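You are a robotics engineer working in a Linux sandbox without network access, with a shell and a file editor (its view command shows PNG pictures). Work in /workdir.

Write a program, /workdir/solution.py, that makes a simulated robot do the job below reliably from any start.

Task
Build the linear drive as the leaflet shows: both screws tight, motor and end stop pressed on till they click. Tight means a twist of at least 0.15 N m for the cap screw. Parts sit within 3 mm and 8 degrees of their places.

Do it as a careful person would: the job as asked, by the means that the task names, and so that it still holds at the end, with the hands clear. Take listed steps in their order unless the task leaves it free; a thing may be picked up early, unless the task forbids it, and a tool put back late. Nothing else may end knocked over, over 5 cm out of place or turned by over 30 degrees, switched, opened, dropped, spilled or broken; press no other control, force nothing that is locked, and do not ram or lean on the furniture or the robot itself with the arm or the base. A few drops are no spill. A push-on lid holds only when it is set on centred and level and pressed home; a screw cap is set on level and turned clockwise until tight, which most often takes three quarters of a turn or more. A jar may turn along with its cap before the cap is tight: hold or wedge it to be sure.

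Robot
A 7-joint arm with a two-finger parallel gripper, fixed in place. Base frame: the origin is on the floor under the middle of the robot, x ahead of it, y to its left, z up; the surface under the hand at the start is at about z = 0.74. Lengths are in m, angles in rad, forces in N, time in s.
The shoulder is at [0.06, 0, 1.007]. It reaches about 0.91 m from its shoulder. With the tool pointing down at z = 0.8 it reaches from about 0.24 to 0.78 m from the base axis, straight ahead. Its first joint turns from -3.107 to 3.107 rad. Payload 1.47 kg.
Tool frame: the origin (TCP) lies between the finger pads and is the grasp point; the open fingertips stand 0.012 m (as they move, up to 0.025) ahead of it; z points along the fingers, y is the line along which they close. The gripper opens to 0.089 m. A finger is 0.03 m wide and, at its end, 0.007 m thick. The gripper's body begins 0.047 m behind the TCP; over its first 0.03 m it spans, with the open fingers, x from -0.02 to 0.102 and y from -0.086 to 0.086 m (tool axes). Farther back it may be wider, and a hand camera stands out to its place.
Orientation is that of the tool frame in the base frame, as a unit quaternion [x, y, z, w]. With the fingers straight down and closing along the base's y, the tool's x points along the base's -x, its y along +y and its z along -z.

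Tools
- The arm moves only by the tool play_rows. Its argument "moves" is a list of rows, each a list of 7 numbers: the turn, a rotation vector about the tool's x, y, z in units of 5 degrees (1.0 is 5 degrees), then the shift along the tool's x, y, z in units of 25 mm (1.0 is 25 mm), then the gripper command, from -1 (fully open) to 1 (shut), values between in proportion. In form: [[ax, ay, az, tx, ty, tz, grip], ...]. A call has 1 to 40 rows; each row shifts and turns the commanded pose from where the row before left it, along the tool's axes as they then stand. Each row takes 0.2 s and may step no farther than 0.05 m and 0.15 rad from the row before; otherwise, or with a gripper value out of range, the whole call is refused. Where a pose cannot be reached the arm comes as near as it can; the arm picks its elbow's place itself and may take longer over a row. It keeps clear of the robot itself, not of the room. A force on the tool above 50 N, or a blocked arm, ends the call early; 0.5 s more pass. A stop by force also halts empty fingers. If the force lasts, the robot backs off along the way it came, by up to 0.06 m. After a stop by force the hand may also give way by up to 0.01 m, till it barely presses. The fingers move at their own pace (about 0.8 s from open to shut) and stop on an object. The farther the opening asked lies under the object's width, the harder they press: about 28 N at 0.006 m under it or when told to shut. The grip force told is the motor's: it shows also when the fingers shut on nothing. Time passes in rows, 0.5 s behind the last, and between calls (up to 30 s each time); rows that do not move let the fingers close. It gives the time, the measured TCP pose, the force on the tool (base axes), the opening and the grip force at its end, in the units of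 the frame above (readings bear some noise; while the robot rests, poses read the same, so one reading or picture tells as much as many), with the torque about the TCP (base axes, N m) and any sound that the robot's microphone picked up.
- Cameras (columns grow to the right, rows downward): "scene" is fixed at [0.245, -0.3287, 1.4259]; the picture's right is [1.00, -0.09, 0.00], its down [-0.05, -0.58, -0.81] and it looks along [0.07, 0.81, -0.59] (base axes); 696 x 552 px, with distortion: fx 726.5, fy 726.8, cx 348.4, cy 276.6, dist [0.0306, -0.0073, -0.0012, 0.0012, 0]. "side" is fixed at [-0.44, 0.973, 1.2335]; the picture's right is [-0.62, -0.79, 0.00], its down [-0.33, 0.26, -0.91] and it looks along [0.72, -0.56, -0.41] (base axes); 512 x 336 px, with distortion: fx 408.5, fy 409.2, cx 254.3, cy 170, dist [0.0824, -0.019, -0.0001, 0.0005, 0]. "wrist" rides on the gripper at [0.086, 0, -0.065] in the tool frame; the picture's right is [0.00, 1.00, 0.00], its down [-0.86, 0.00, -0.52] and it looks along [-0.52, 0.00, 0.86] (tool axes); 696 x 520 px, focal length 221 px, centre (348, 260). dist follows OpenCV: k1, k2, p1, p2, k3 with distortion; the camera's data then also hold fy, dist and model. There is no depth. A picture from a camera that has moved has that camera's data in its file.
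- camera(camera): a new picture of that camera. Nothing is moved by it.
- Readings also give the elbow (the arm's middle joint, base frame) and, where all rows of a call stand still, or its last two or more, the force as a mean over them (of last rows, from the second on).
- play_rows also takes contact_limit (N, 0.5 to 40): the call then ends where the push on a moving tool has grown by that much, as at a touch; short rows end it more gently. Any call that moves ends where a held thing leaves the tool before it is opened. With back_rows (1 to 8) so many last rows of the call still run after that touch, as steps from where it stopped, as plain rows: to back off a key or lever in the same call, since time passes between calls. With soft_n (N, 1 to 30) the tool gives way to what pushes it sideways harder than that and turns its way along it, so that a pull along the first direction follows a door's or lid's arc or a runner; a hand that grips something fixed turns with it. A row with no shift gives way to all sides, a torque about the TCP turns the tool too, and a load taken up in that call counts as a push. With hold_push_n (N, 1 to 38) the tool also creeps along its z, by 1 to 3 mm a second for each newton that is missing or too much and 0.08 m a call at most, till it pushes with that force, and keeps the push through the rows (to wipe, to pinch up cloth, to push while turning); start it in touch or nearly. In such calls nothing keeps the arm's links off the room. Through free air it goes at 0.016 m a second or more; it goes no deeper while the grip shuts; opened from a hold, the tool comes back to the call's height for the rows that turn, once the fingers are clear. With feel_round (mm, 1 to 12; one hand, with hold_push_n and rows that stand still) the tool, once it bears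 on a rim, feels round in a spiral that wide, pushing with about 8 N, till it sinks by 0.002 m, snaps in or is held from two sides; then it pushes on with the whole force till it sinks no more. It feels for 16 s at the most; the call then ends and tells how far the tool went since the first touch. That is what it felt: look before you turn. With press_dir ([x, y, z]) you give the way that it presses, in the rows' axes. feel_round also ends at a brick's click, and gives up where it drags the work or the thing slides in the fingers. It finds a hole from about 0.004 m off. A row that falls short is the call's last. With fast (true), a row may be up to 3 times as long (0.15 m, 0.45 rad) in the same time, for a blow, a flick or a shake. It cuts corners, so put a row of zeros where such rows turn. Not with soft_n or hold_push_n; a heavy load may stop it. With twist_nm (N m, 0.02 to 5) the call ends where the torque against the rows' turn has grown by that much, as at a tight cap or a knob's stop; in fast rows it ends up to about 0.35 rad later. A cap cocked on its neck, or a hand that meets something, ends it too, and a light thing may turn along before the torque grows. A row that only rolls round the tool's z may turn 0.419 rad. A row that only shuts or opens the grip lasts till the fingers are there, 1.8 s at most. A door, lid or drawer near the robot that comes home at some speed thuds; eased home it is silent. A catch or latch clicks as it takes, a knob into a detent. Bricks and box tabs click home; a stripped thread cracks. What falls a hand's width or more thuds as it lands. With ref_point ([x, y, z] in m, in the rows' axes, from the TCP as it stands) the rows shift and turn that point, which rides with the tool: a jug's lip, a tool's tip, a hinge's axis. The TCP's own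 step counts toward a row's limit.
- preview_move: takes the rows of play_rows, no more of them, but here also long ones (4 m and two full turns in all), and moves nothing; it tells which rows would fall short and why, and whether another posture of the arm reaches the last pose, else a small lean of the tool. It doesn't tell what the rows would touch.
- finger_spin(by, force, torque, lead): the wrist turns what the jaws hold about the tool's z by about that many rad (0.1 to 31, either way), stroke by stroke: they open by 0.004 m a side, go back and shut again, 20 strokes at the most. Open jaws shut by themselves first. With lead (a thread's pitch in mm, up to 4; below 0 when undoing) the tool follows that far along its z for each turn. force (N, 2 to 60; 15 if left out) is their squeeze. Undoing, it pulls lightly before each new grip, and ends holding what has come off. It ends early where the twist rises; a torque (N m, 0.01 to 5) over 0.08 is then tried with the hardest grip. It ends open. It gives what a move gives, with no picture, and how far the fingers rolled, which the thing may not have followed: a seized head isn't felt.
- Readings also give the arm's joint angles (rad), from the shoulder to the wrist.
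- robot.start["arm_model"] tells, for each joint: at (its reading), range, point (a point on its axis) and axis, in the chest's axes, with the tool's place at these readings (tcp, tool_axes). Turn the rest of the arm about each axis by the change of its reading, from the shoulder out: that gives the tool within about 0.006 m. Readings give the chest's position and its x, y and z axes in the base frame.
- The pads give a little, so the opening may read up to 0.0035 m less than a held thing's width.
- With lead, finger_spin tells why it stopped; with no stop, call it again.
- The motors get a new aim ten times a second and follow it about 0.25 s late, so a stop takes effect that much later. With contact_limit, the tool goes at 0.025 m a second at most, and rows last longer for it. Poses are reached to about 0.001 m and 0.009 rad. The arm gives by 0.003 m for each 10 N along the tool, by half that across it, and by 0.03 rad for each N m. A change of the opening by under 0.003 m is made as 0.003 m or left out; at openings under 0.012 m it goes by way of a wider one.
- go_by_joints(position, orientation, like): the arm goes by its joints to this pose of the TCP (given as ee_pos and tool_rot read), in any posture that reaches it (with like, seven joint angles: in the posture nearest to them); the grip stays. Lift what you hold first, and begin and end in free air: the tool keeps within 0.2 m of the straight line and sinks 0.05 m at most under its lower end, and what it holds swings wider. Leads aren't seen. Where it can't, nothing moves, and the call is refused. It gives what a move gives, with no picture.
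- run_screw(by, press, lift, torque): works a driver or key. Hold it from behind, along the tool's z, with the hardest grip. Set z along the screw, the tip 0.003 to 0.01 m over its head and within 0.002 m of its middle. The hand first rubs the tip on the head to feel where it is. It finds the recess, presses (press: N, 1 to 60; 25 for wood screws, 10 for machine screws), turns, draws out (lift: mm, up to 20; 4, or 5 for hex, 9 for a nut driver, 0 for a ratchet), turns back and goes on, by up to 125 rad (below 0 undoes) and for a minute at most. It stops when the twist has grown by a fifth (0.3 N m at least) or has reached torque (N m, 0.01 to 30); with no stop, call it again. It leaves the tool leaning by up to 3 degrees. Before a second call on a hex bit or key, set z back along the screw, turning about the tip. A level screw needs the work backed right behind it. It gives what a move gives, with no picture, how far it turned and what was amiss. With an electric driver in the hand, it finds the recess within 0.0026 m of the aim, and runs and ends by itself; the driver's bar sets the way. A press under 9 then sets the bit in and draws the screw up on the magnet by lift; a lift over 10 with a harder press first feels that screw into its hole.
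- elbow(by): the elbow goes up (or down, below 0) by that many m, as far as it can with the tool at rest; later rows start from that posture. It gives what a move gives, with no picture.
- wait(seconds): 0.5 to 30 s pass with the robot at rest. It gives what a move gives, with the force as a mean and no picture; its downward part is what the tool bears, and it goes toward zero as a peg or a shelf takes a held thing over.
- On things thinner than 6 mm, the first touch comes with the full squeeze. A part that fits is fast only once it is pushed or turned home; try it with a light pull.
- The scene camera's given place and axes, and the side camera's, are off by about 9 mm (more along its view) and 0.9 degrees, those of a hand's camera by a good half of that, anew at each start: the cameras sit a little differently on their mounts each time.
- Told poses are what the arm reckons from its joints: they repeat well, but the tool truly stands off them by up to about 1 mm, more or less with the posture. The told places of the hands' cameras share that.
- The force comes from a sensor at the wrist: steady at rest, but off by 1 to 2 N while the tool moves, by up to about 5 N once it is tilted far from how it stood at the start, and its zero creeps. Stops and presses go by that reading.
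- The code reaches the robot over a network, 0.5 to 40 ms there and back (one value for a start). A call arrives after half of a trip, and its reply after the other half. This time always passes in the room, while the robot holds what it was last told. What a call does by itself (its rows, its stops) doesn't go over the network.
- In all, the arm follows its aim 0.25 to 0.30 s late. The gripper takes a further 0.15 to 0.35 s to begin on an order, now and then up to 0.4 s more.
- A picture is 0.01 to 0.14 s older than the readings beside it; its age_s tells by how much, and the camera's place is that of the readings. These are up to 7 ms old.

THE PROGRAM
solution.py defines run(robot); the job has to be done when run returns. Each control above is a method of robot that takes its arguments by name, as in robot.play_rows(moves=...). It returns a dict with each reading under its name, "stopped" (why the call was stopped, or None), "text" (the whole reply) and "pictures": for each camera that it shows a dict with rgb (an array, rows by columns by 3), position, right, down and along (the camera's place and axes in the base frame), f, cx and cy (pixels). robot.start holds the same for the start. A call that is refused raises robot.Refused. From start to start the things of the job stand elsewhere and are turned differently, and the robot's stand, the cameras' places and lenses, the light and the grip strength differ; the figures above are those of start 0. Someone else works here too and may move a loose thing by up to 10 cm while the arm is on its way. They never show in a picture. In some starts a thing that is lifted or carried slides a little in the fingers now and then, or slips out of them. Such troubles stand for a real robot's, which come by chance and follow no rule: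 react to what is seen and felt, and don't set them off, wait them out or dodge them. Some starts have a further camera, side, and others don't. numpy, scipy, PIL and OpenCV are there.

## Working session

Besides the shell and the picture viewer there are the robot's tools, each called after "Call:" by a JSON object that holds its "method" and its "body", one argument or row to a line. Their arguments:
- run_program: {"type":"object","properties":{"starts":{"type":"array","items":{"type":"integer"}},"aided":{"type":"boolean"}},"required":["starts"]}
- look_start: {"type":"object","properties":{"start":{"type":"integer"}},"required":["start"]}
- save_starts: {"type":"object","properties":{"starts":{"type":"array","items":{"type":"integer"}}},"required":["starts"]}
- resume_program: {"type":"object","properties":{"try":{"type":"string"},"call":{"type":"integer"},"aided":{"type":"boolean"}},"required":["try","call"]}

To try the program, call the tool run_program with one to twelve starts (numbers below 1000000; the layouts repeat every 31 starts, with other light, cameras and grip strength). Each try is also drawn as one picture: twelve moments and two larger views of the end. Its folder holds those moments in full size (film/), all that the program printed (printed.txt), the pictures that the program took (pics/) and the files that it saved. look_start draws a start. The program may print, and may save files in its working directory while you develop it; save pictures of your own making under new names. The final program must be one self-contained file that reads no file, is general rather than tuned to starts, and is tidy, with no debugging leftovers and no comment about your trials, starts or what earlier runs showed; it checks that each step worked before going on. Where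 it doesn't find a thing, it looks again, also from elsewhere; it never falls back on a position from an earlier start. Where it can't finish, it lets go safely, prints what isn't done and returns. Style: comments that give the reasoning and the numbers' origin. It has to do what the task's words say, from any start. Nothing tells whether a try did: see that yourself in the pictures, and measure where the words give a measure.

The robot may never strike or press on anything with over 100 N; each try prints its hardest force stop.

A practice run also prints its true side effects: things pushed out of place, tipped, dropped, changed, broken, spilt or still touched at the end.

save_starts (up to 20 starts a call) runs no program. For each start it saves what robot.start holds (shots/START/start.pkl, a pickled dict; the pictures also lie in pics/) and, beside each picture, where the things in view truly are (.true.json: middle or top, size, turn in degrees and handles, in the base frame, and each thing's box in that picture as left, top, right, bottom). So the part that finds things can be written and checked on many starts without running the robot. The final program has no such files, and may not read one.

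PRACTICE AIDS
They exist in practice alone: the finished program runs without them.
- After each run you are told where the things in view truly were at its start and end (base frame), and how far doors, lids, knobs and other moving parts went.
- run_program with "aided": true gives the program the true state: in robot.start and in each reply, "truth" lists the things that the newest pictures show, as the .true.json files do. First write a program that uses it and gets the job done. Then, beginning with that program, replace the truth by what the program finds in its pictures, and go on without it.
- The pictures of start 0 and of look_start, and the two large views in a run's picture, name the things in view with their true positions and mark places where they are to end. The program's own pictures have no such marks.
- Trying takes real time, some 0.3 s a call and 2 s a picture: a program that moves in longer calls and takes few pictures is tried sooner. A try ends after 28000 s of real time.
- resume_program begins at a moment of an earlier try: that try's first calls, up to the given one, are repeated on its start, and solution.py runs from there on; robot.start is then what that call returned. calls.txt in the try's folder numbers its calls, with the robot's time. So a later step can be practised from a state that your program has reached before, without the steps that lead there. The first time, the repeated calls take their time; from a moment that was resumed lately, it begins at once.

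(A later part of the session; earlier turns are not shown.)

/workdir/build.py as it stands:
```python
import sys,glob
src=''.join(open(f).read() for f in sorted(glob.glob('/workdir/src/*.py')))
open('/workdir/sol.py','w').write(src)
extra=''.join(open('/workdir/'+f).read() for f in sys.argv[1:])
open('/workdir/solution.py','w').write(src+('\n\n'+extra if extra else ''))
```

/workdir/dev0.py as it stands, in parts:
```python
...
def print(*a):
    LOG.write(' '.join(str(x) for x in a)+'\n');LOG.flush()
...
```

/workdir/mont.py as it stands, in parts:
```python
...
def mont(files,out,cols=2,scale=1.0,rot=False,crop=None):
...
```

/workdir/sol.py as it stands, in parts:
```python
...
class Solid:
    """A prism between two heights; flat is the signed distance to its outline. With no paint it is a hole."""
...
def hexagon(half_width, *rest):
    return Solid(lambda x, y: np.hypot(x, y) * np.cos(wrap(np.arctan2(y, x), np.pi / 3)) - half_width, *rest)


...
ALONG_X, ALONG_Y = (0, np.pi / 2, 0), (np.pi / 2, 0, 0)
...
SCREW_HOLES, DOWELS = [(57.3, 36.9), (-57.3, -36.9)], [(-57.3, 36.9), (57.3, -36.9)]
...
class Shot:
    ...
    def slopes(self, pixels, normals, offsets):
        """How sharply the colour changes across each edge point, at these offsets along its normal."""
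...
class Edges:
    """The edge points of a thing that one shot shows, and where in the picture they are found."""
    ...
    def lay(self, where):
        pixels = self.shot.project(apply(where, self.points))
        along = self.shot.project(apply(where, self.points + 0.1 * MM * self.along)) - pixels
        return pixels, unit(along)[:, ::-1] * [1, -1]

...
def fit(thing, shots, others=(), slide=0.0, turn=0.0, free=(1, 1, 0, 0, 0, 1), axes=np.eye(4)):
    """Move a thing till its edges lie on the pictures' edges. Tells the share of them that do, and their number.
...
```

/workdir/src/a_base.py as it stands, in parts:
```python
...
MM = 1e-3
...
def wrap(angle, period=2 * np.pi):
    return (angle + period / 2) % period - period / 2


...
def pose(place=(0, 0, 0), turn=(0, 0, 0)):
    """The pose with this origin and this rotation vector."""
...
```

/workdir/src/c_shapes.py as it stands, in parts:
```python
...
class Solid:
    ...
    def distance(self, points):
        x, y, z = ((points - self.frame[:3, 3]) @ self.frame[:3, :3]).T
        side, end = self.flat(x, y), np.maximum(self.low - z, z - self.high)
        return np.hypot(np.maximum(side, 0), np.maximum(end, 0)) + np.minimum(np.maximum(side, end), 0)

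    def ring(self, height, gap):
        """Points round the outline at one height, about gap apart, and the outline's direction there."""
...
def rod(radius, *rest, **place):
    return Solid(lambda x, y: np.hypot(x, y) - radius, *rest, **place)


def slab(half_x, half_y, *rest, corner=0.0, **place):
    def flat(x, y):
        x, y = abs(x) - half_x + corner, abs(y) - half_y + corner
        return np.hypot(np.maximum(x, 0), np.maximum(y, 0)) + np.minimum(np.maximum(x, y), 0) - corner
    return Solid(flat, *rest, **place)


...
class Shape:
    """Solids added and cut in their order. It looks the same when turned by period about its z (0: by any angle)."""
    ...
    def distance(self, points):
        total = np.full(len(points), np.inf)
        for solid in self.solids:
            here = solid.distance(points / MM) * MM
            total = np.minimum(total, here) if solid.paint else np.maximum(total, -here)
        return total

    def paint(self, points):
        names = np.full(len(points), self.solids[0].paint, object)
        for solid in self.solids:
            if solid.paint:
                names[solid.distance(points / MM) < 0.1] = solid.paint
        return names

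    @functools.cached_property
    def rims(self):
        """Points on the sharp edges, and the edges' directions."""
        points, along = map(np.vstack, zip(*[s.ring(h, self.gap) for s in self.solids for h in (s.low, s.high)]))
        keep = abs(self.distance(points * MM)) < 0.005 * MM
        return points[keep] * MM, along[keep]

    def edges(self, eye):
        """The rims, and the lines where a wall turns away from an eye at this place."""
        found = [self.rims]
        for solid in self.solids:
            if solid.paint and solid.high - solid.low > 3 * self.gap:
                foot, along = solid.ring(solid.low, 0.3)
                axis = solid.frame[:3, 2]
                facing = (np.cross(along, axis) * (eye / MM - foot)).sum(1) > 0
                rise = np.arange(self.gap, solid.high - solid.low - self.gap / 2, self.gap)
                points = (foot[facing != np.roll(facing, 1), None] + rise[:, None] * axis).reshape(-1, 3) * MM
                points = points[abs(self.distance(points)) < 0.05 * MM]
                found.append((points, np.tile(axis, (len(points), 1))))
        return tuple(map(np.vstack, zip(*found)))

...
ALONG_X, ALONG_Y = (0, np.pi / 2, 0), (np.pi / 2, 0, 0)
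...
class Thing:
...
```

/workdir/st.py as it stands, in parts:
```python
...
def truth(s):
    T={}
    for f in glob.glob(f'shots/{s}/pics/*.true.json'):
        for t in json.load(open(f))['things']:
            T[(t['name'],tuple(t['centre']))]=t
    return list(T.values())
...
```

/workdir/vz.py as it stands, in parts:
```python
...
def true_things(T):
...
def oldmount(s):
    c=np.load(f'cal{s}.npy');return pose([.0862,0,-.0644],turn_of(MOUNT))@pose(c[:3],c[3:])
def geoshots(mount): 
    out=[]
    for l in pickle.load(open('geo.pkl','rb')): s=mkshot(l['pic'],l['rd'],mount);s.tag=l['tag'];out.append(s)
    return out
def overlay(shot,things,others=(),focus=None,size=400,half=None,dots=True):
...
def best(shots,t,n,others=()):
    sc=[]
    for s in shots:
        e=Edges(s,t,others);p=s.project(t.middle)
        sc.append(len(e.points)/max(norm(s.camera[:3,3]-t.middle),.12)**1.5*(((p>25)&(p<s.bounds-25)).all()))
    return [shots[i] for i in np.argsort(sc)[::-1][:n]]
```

View /workdir/v/m.png

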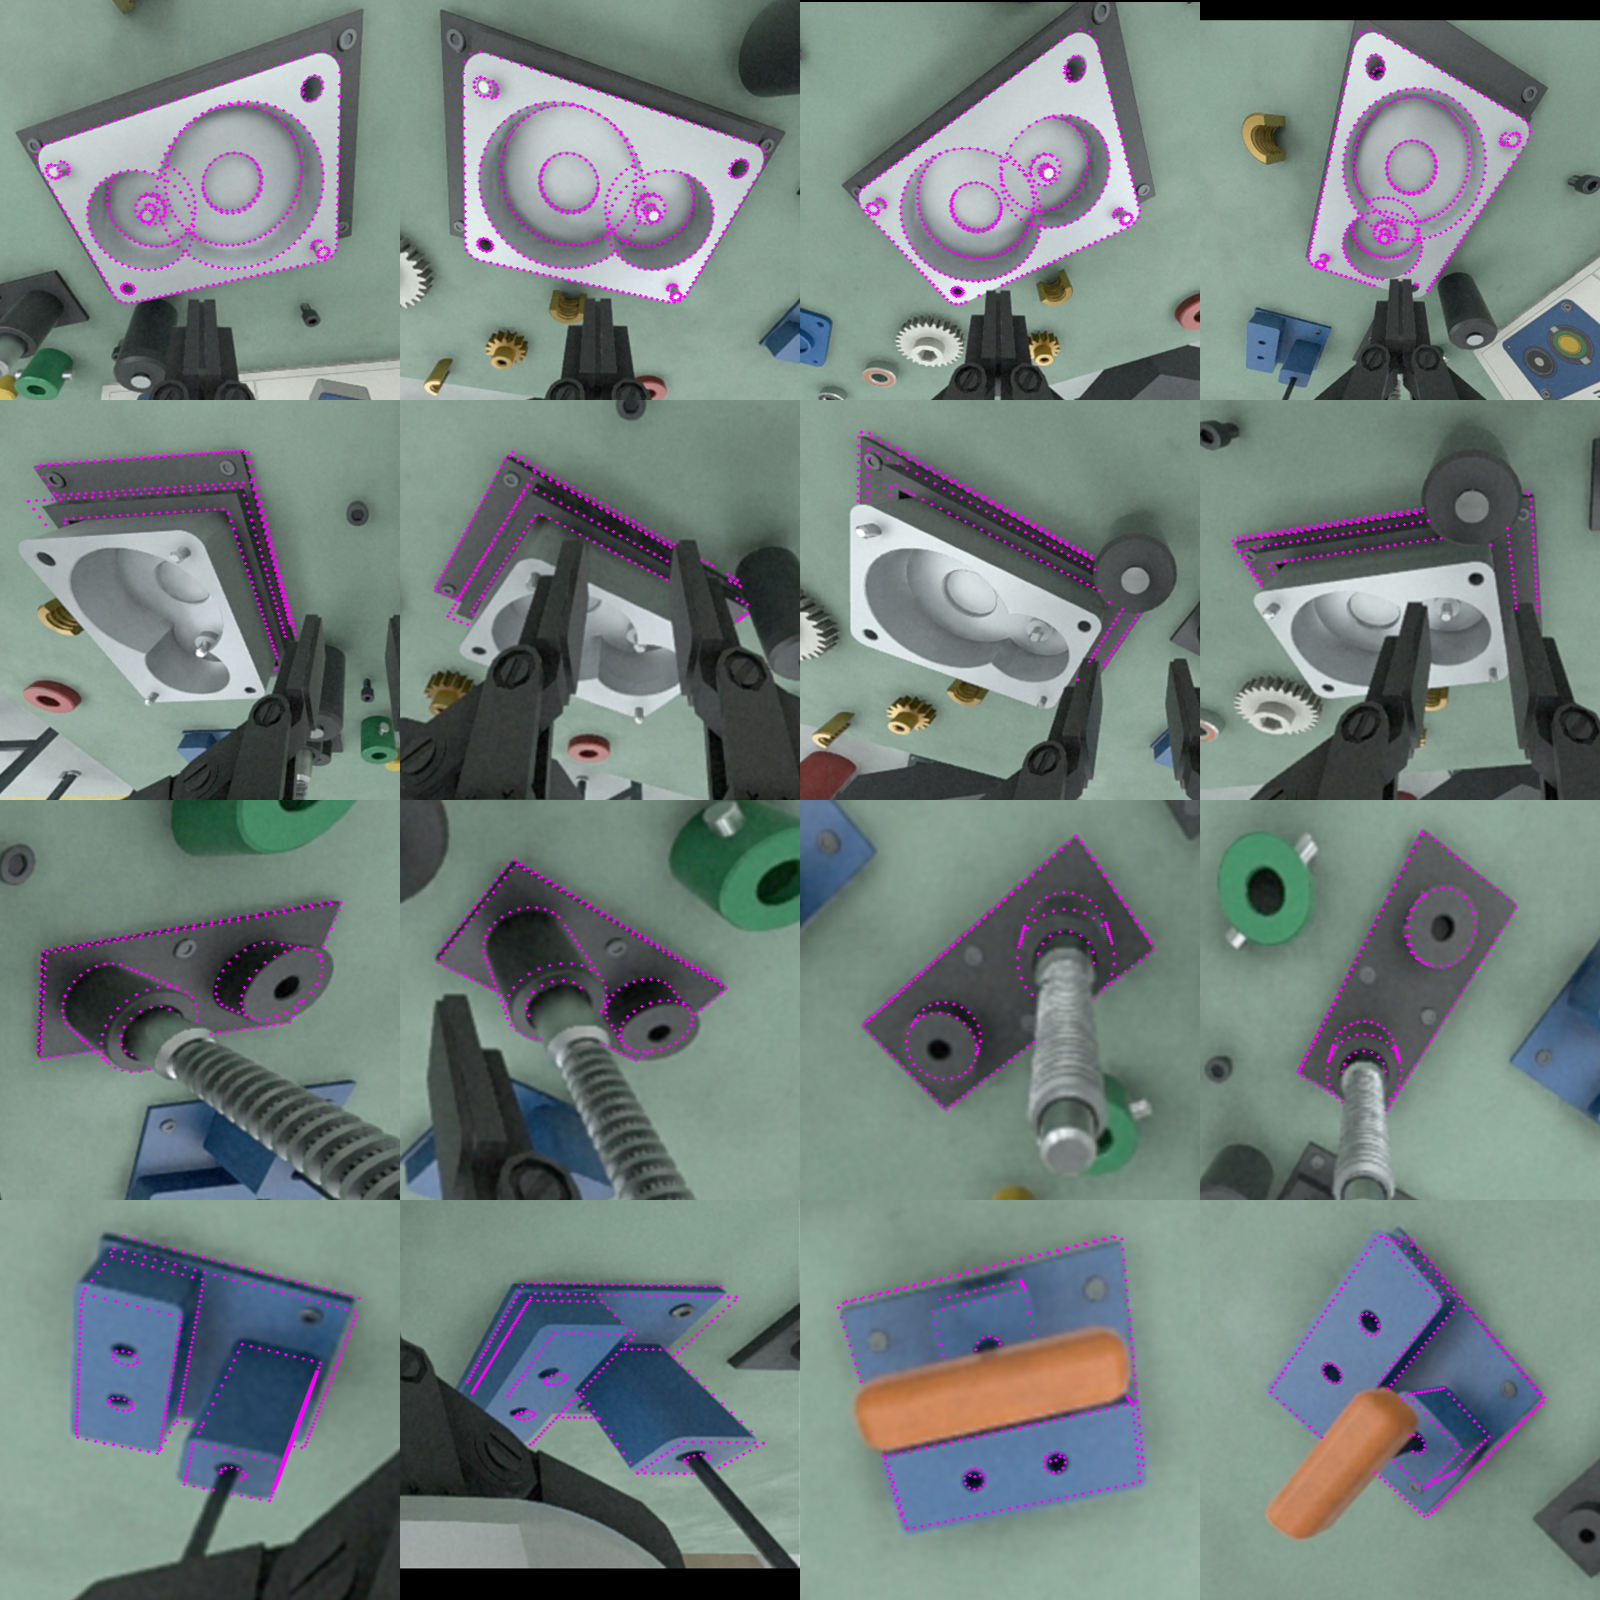

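```bash
cd /workdir && python - <<'E'
s=open('/workdir/src/c_shapes.py').read()
a=s.index("    def paint(self, points):");b=s.index("    def edges(self, eye):")
s=s[:a]+'''    def paint(self, points):
        """The paint at each point; none outside."""
        names = np.full(len(points), "", object)
        for solid in self.solids:
            names[solid.distance(points / MM) < 0] = solid.paint or ""
        return names

    @functools.cached_property
    def rims(self):
        """Points on the edges, and the edges' directions. Of four spots round an edge, no two pairs are alike."""
        found = []
        for solid in self.solids:
            for height in (solid.low, solid.high):
                points, along = solid.ring(height, self.gap)
                axis = solid.frame[:3, 2]
                a, b, c, d = (self.paint((points + i * axis + j * np.cross(along, axis)) * MM)
                              for i in (-0.2, 0.2) for j in (-0.2, 0.2))
                outer = (a == "") | (b == "") | (c == "") | (d == "")
                keep = outer & ((a != b) | (c != d)) & ((a != c) | (b != d))
                found.append((points[keep] * MM, along[keep]))
        return tuple(map(np.vstack, zip(*found)))

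'''+s[b:]
open('/workdir/src/c_shapes.py','w').write(s)
E
python build.py
cat > gf.py <<'E'
from vz import *
import sys,time
def score(shape,where,S,o):
    t=Thing('x',where,shape);tot=n=0
    for s in S:
        e=Edges(s,t,o)
        if len(e.points)<3: continue
        px,nm=e.lay(where);tot+=np.sqrt(s.slopes(px,nm,np.zeros(1))).sum();n+=len(px)
    return tot/max(n,1)
def gfit(build,x,where,S,o,steps=(1.5,.5,.2),skip=()):
    x=np.array(x,float)
    for st_ in steps:
        for i in range(len(x)):
            if i in skip: continue
            vals=x[i]+st_*np.arange(-3,4);sc=[]
            for v in vals:
                y=x.copy();y[i]=v;sc.append(score(build(*y),where,S,o))
            x[i]=vals[np.argmax(sc)]
        print(x,max(sc),flush=True)
    return x
G=geoshots(oldmount(0));TT=true_things(st.truth(0))
H=[t for t in TT if t.name=='housing'][0];fit(H,G[:7],slide=.002)
TT+=[Thing('nest',H.pose@pose([0,0,-.005])),Thing('spindle stand',H.pose@pose([.16,.06,-.005])),Thing('key stand',H.pose@pose([.255,-.035,-.005]))]
def go(name,build,x,n=6,ims=None,refit=False,**k):
    t=[t for t in TT if t.name==name][0];o=[q for q in TT if q is not t];S=best(G,t,n,o)
    if refit: fit(t,S,o,.002,.05 if t.shape.period else 0,free=(1,1,0,0,0,t.shape.period>0))
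    print(name);x=gfit(build,x,t.pose,S,o,**k);t.shape=build(*x)
    if ims is not None: ims+=[overlay(s,[t],o) for s in S[:4]]
E
cat > t2.py <<'E'
from gf import *
ims=[]
go('nest',lambda a,b,c,d,e,f,g:Shape(slab(a,b,0,5,'dark'),slab(c,d,5,e,'dark'),slab(f,g,5,e,None)),[96.5,61.5,78,58,18,69,49],8,ims)
go('spindle stand',lambda a,b,c,d,e,f,g,h:Shape(slab(a,b,0,5,'dark',35),rod(c,5,d,'dark'),rod(e,5,f,'dark',70),rod(g,5,d,None),rod(h,5,f,None,70)),[62.5,27.5,17,42,15.5,23,10.5,4.5],6,ims)
go('key stand',lambda a,b,c,d,e,f,g,h,i,j,k,l,m,n:Shape(slab(a,(b-c)/2,0,d,'blue',0,(b+c)/2),slab(e,e,d,f,'blue'),slab(g,(h-i)/2,d,j,'blue',0,(h+i)/2),rod(k,4,f,None),*[rod(l,d,j,None,x,n) for x in (-m,m)]),[55.5,22.5,-68,4,16,45,51,-35,-68,25,4.5,4.5,17,-52],6,ims)
go('key',lambda a,b,c,d,e,f:Shape(slab(a,b,-c,c,'orange',z=d,turn=ALONG_X,corner=e),rod(f,0,90,'dark')),[9,9,38,99,6,3.2],6,ims,steps=(.5,.2))
mont.mont(ims,'v/m.png',4)
E
time python t2.py
```

```text
nest
[98.  61.5 78.  58.  18.  66.  44.5] 4.768513629965201
[97.5 61.5 78.  58.  17.5 64.5 43. ] 4.811195185632402
[97.7 61.5 77.6 58.  17.5 63.9 42.4] 4.8952171987117055
spindle stand
[62.5 27.5 17.  46.5 17.  23.   6.   4.5] 5.0701229748165995
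[63.  28.  17.  47.  16.5 23.   4.5  5. ] 5.32077149007392
[62.8 27.8 17.  47.2 16.5 23.2  3.9  5. ] 5.336076618908526
key stand
[ 55.5  22.5 -72.5   2.5  17.5  43.5  52.5 -30.5 -66.5  23.5   4.5   0.   12.5 -56.5] 5.081592548671673
[ 55.5  22.  -71.5   3.   17.5  44.   53.  -31.5 -68.   23.    5.5  -1.5  11.  -58. ] 5.373712181114687
[ 55.9  22.  -71.7   3.2  17.3  43.8  53.2 -32.1 -68.2  22.4   5.3  -2.1  10.4 -58.6] 5.485548832018446
key
[10.   9.  36.5 97.5  5.   3.7] 5.85197711192392
[ 9.4  9.  35.9 97.3  4.8  3.7] 6.065155017514377
real	1m57.942s
user	1m59.121s
sys	0m0.288s
```

View /workdir/v/m.png

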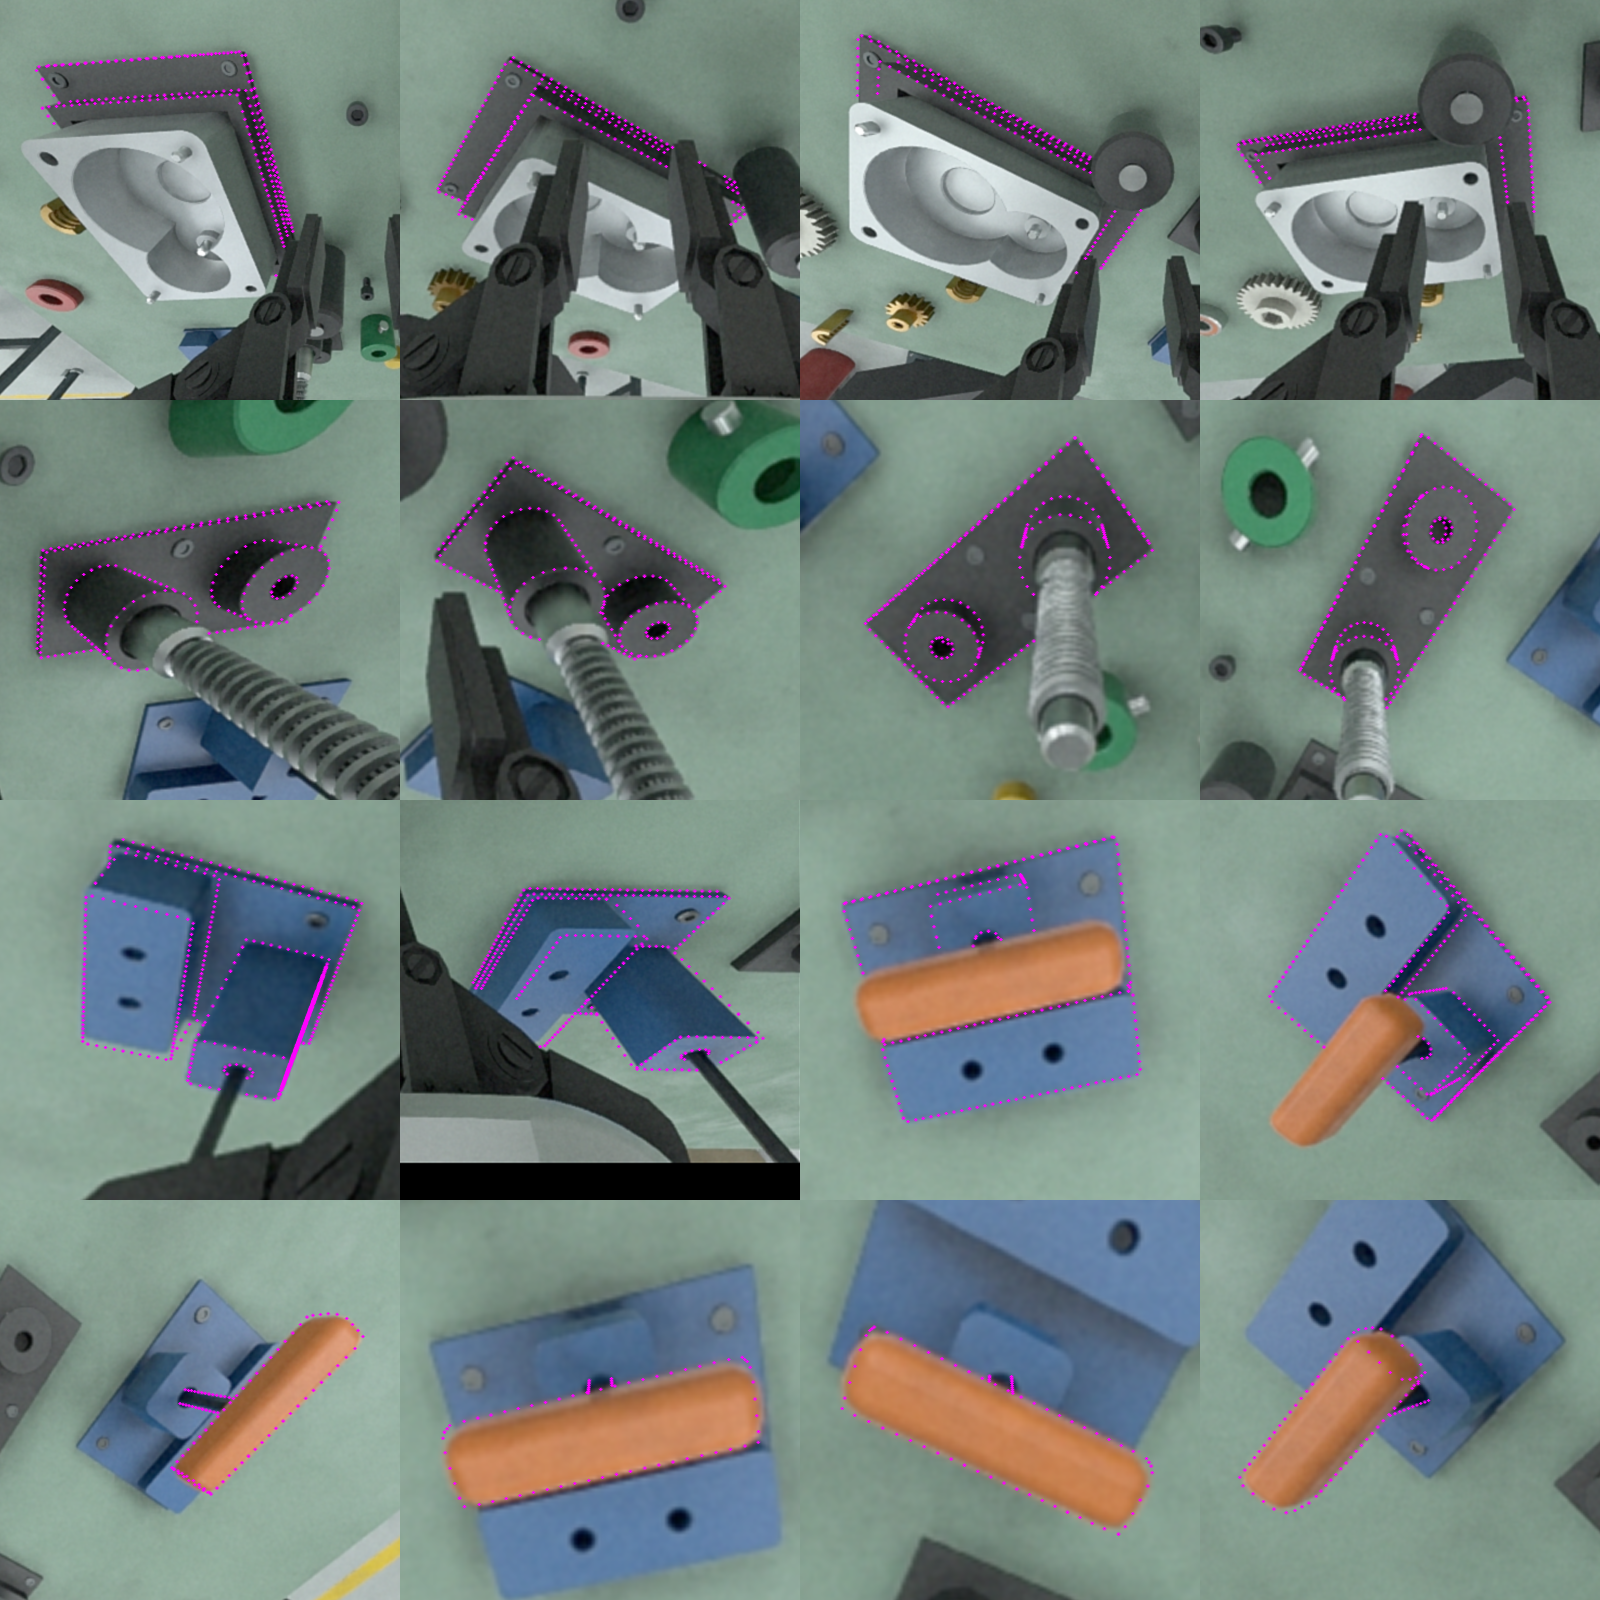

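```bash
cd /workdir && cat > t2.py <<'E'
from gf import *
import sys
ims=[]
def teeth(n,a,b,c,d,*rest):
    def flat(x,y):
        off=abs(wrap(np.arctan2(y,x)*n))/np.pi
        return np.hypot(x,y)-1.25*n-np.clip((a/10-off)*b,-c,d)
    return Solid(flat,*rest)
if sys.argv[1]=='a':
  go('key stand',lambda a,b,c,e,f,g,h,i,j,m,n:Shape(slab(a,(b-c)/2,0,4,'blue',0,(b+c)/2),slab(e,e,4,f,'blue',corner=4),slab(g,(h-i)/2,4,j,'blue',0,(h+i)/2,corner=4),rod(5,4,f,None),*[rod(4.5,4,j,None,x,n) for x in (-m,m)]),[55.5,22,-71.5,17,44,51,-34,-68,28,17,-51],6,ims,steps=(.7,.3))
  go('cover',lambda a,b,c,d,e,f,g,h,i,j,k:Shape(slab(68,48,0,5,'blue',corner=8),rod(a,5,b,'blue',-20),rod(c,5,d,'blue',32.5),rod(e,f,b,None,-20),rod(g,0,f,None,-20),rod(h,i,d,None,32.5),rod(j,0,i,None,32.5),*[rod(k,0,5,None,*at) for at in SCREW_HOLES], *[rod(3.1, 0, 5, None, *at) for at in DOWELS]),[26,16,22.5,11.8,21.3,9,13,19,5,4.5,4.2],4,ims,refit=True,steps=(.5,.2))
  go('motor',lambda a,b,c,d,e:Shape(rod(a,b,c,'dark'),rod(4,0,b,'steel'),rod(d,c,e,'steel')),[18.5,15,74,6,76],8,ims,refit=True,steps=(1,.3))
  go('carriage',lambda a,b,c,d,e:Shape(rod(a,0,b,'green'),*[rod(c,*sp,'steel',z=d,turn=ALONG_Y) for sp in((-28,-20),(20,28))],rod(e,0,b,None)),[20,34,4,17,9],6,ims,refit=True,steps=(.5,.2))
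else:
  go('gear',lambda a,b,c,d,e,f:Shape(teeth(28,a,b,c,d,0,12,'light'),rod(e,12,23,'light'),hexagon(f,0,23,None),period=np.pi),[4.5,11,3.1,2.5,17,8.8],3,ims,refit=True,steps=(.4,.2))
  go('pinion',lambda a,b,c,d,e,f:Shape(teeth(14,a,b,c,d,0,12,'brass'),rod(e,12,24,'brass'),rod(f,0,24,None),period=np.pi),[4.5,11,3.1,2.5,9.8,4.1],3,ims,refit=True,steps=(.4,.2))
  go('half nut',lambda a,b,c:Shape(rod(a,0,26,'brass'),rod(b,0,26,None),slab(8,16,0,26,None,-8+c),period=2*np.pi),[15,8.5,0],4,ims,refit=True,steps=(.3,.1))
  go('spindle',lambda a,b,c,d,e,f,g:Shape(rod(a,0,b,'steel'),rod(c,30,d,'steel'),rod(e,b,180,'steel'),rod(f,d,g,'steel')),[8,165,10,60,6,8,62],6,ims,refit=True,steps=(1,.3),skip=(5,6))
mont.mont(ims,f'v/m{sys.argv[1]}.png',4)
E
(python t2.py a > a.txt & python t2.py b > b.txt; wait); cat a.txt b.txt
```

```text
key stand
[ 56.2  22.  -71.5  17.7  44.   53.1 -31.9 -65.9  26.6  17.7 -49.6] 5.066186235858281
[ 55.9  22.  -71.5  17.4  43.7  53.4 -31.9 -65.9  26.6  17.4 -49.6] 5.164459890111951
cover
[25.5 15.  22.5 11.3 21.3  9.  13.  19.   5.   5.   4.2] 4.99471748409582
[25.7 15.  22.3 11.3 21.3  8.8 13.  19.2  4.8  4.8  4.2] 5.033275577415739
motor
[18.5 15.  71.   6.  76. ] 5.344318622934087
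[18.8 15.6 71.   6.  75.7] 5.792812501405946
carriage
[20.  33.   3.5 18.   8.5] 5.656354690131546
[20.  33.   3.5 18.6  8.7] 5.667120114449655
gear
[ 3.7 10.2  3.1  2.5 17.   8.8] 8.651642302479921
[ 3.7 10.   3.1  2.3 16.8  8.8] 8.726703433191584
pinion
[4.1 9.8 3.1 2.1 9.8 4.1] 5.873713920402187
[ 4.1 10.2  2.9  2.1  9.8  4.1] 5.930880240204082
half nut
[14.7  8.8  0. ] 5.209347236798382
[14.8  8.8  0.1] 5.278769757302469
spindle
[  8. 168.  10.  61.   6.   8.  62.] 5.994331607371219
[  8.  167.4  10.   61.3   5.7   8.   62. ] 6.102702363014001
```

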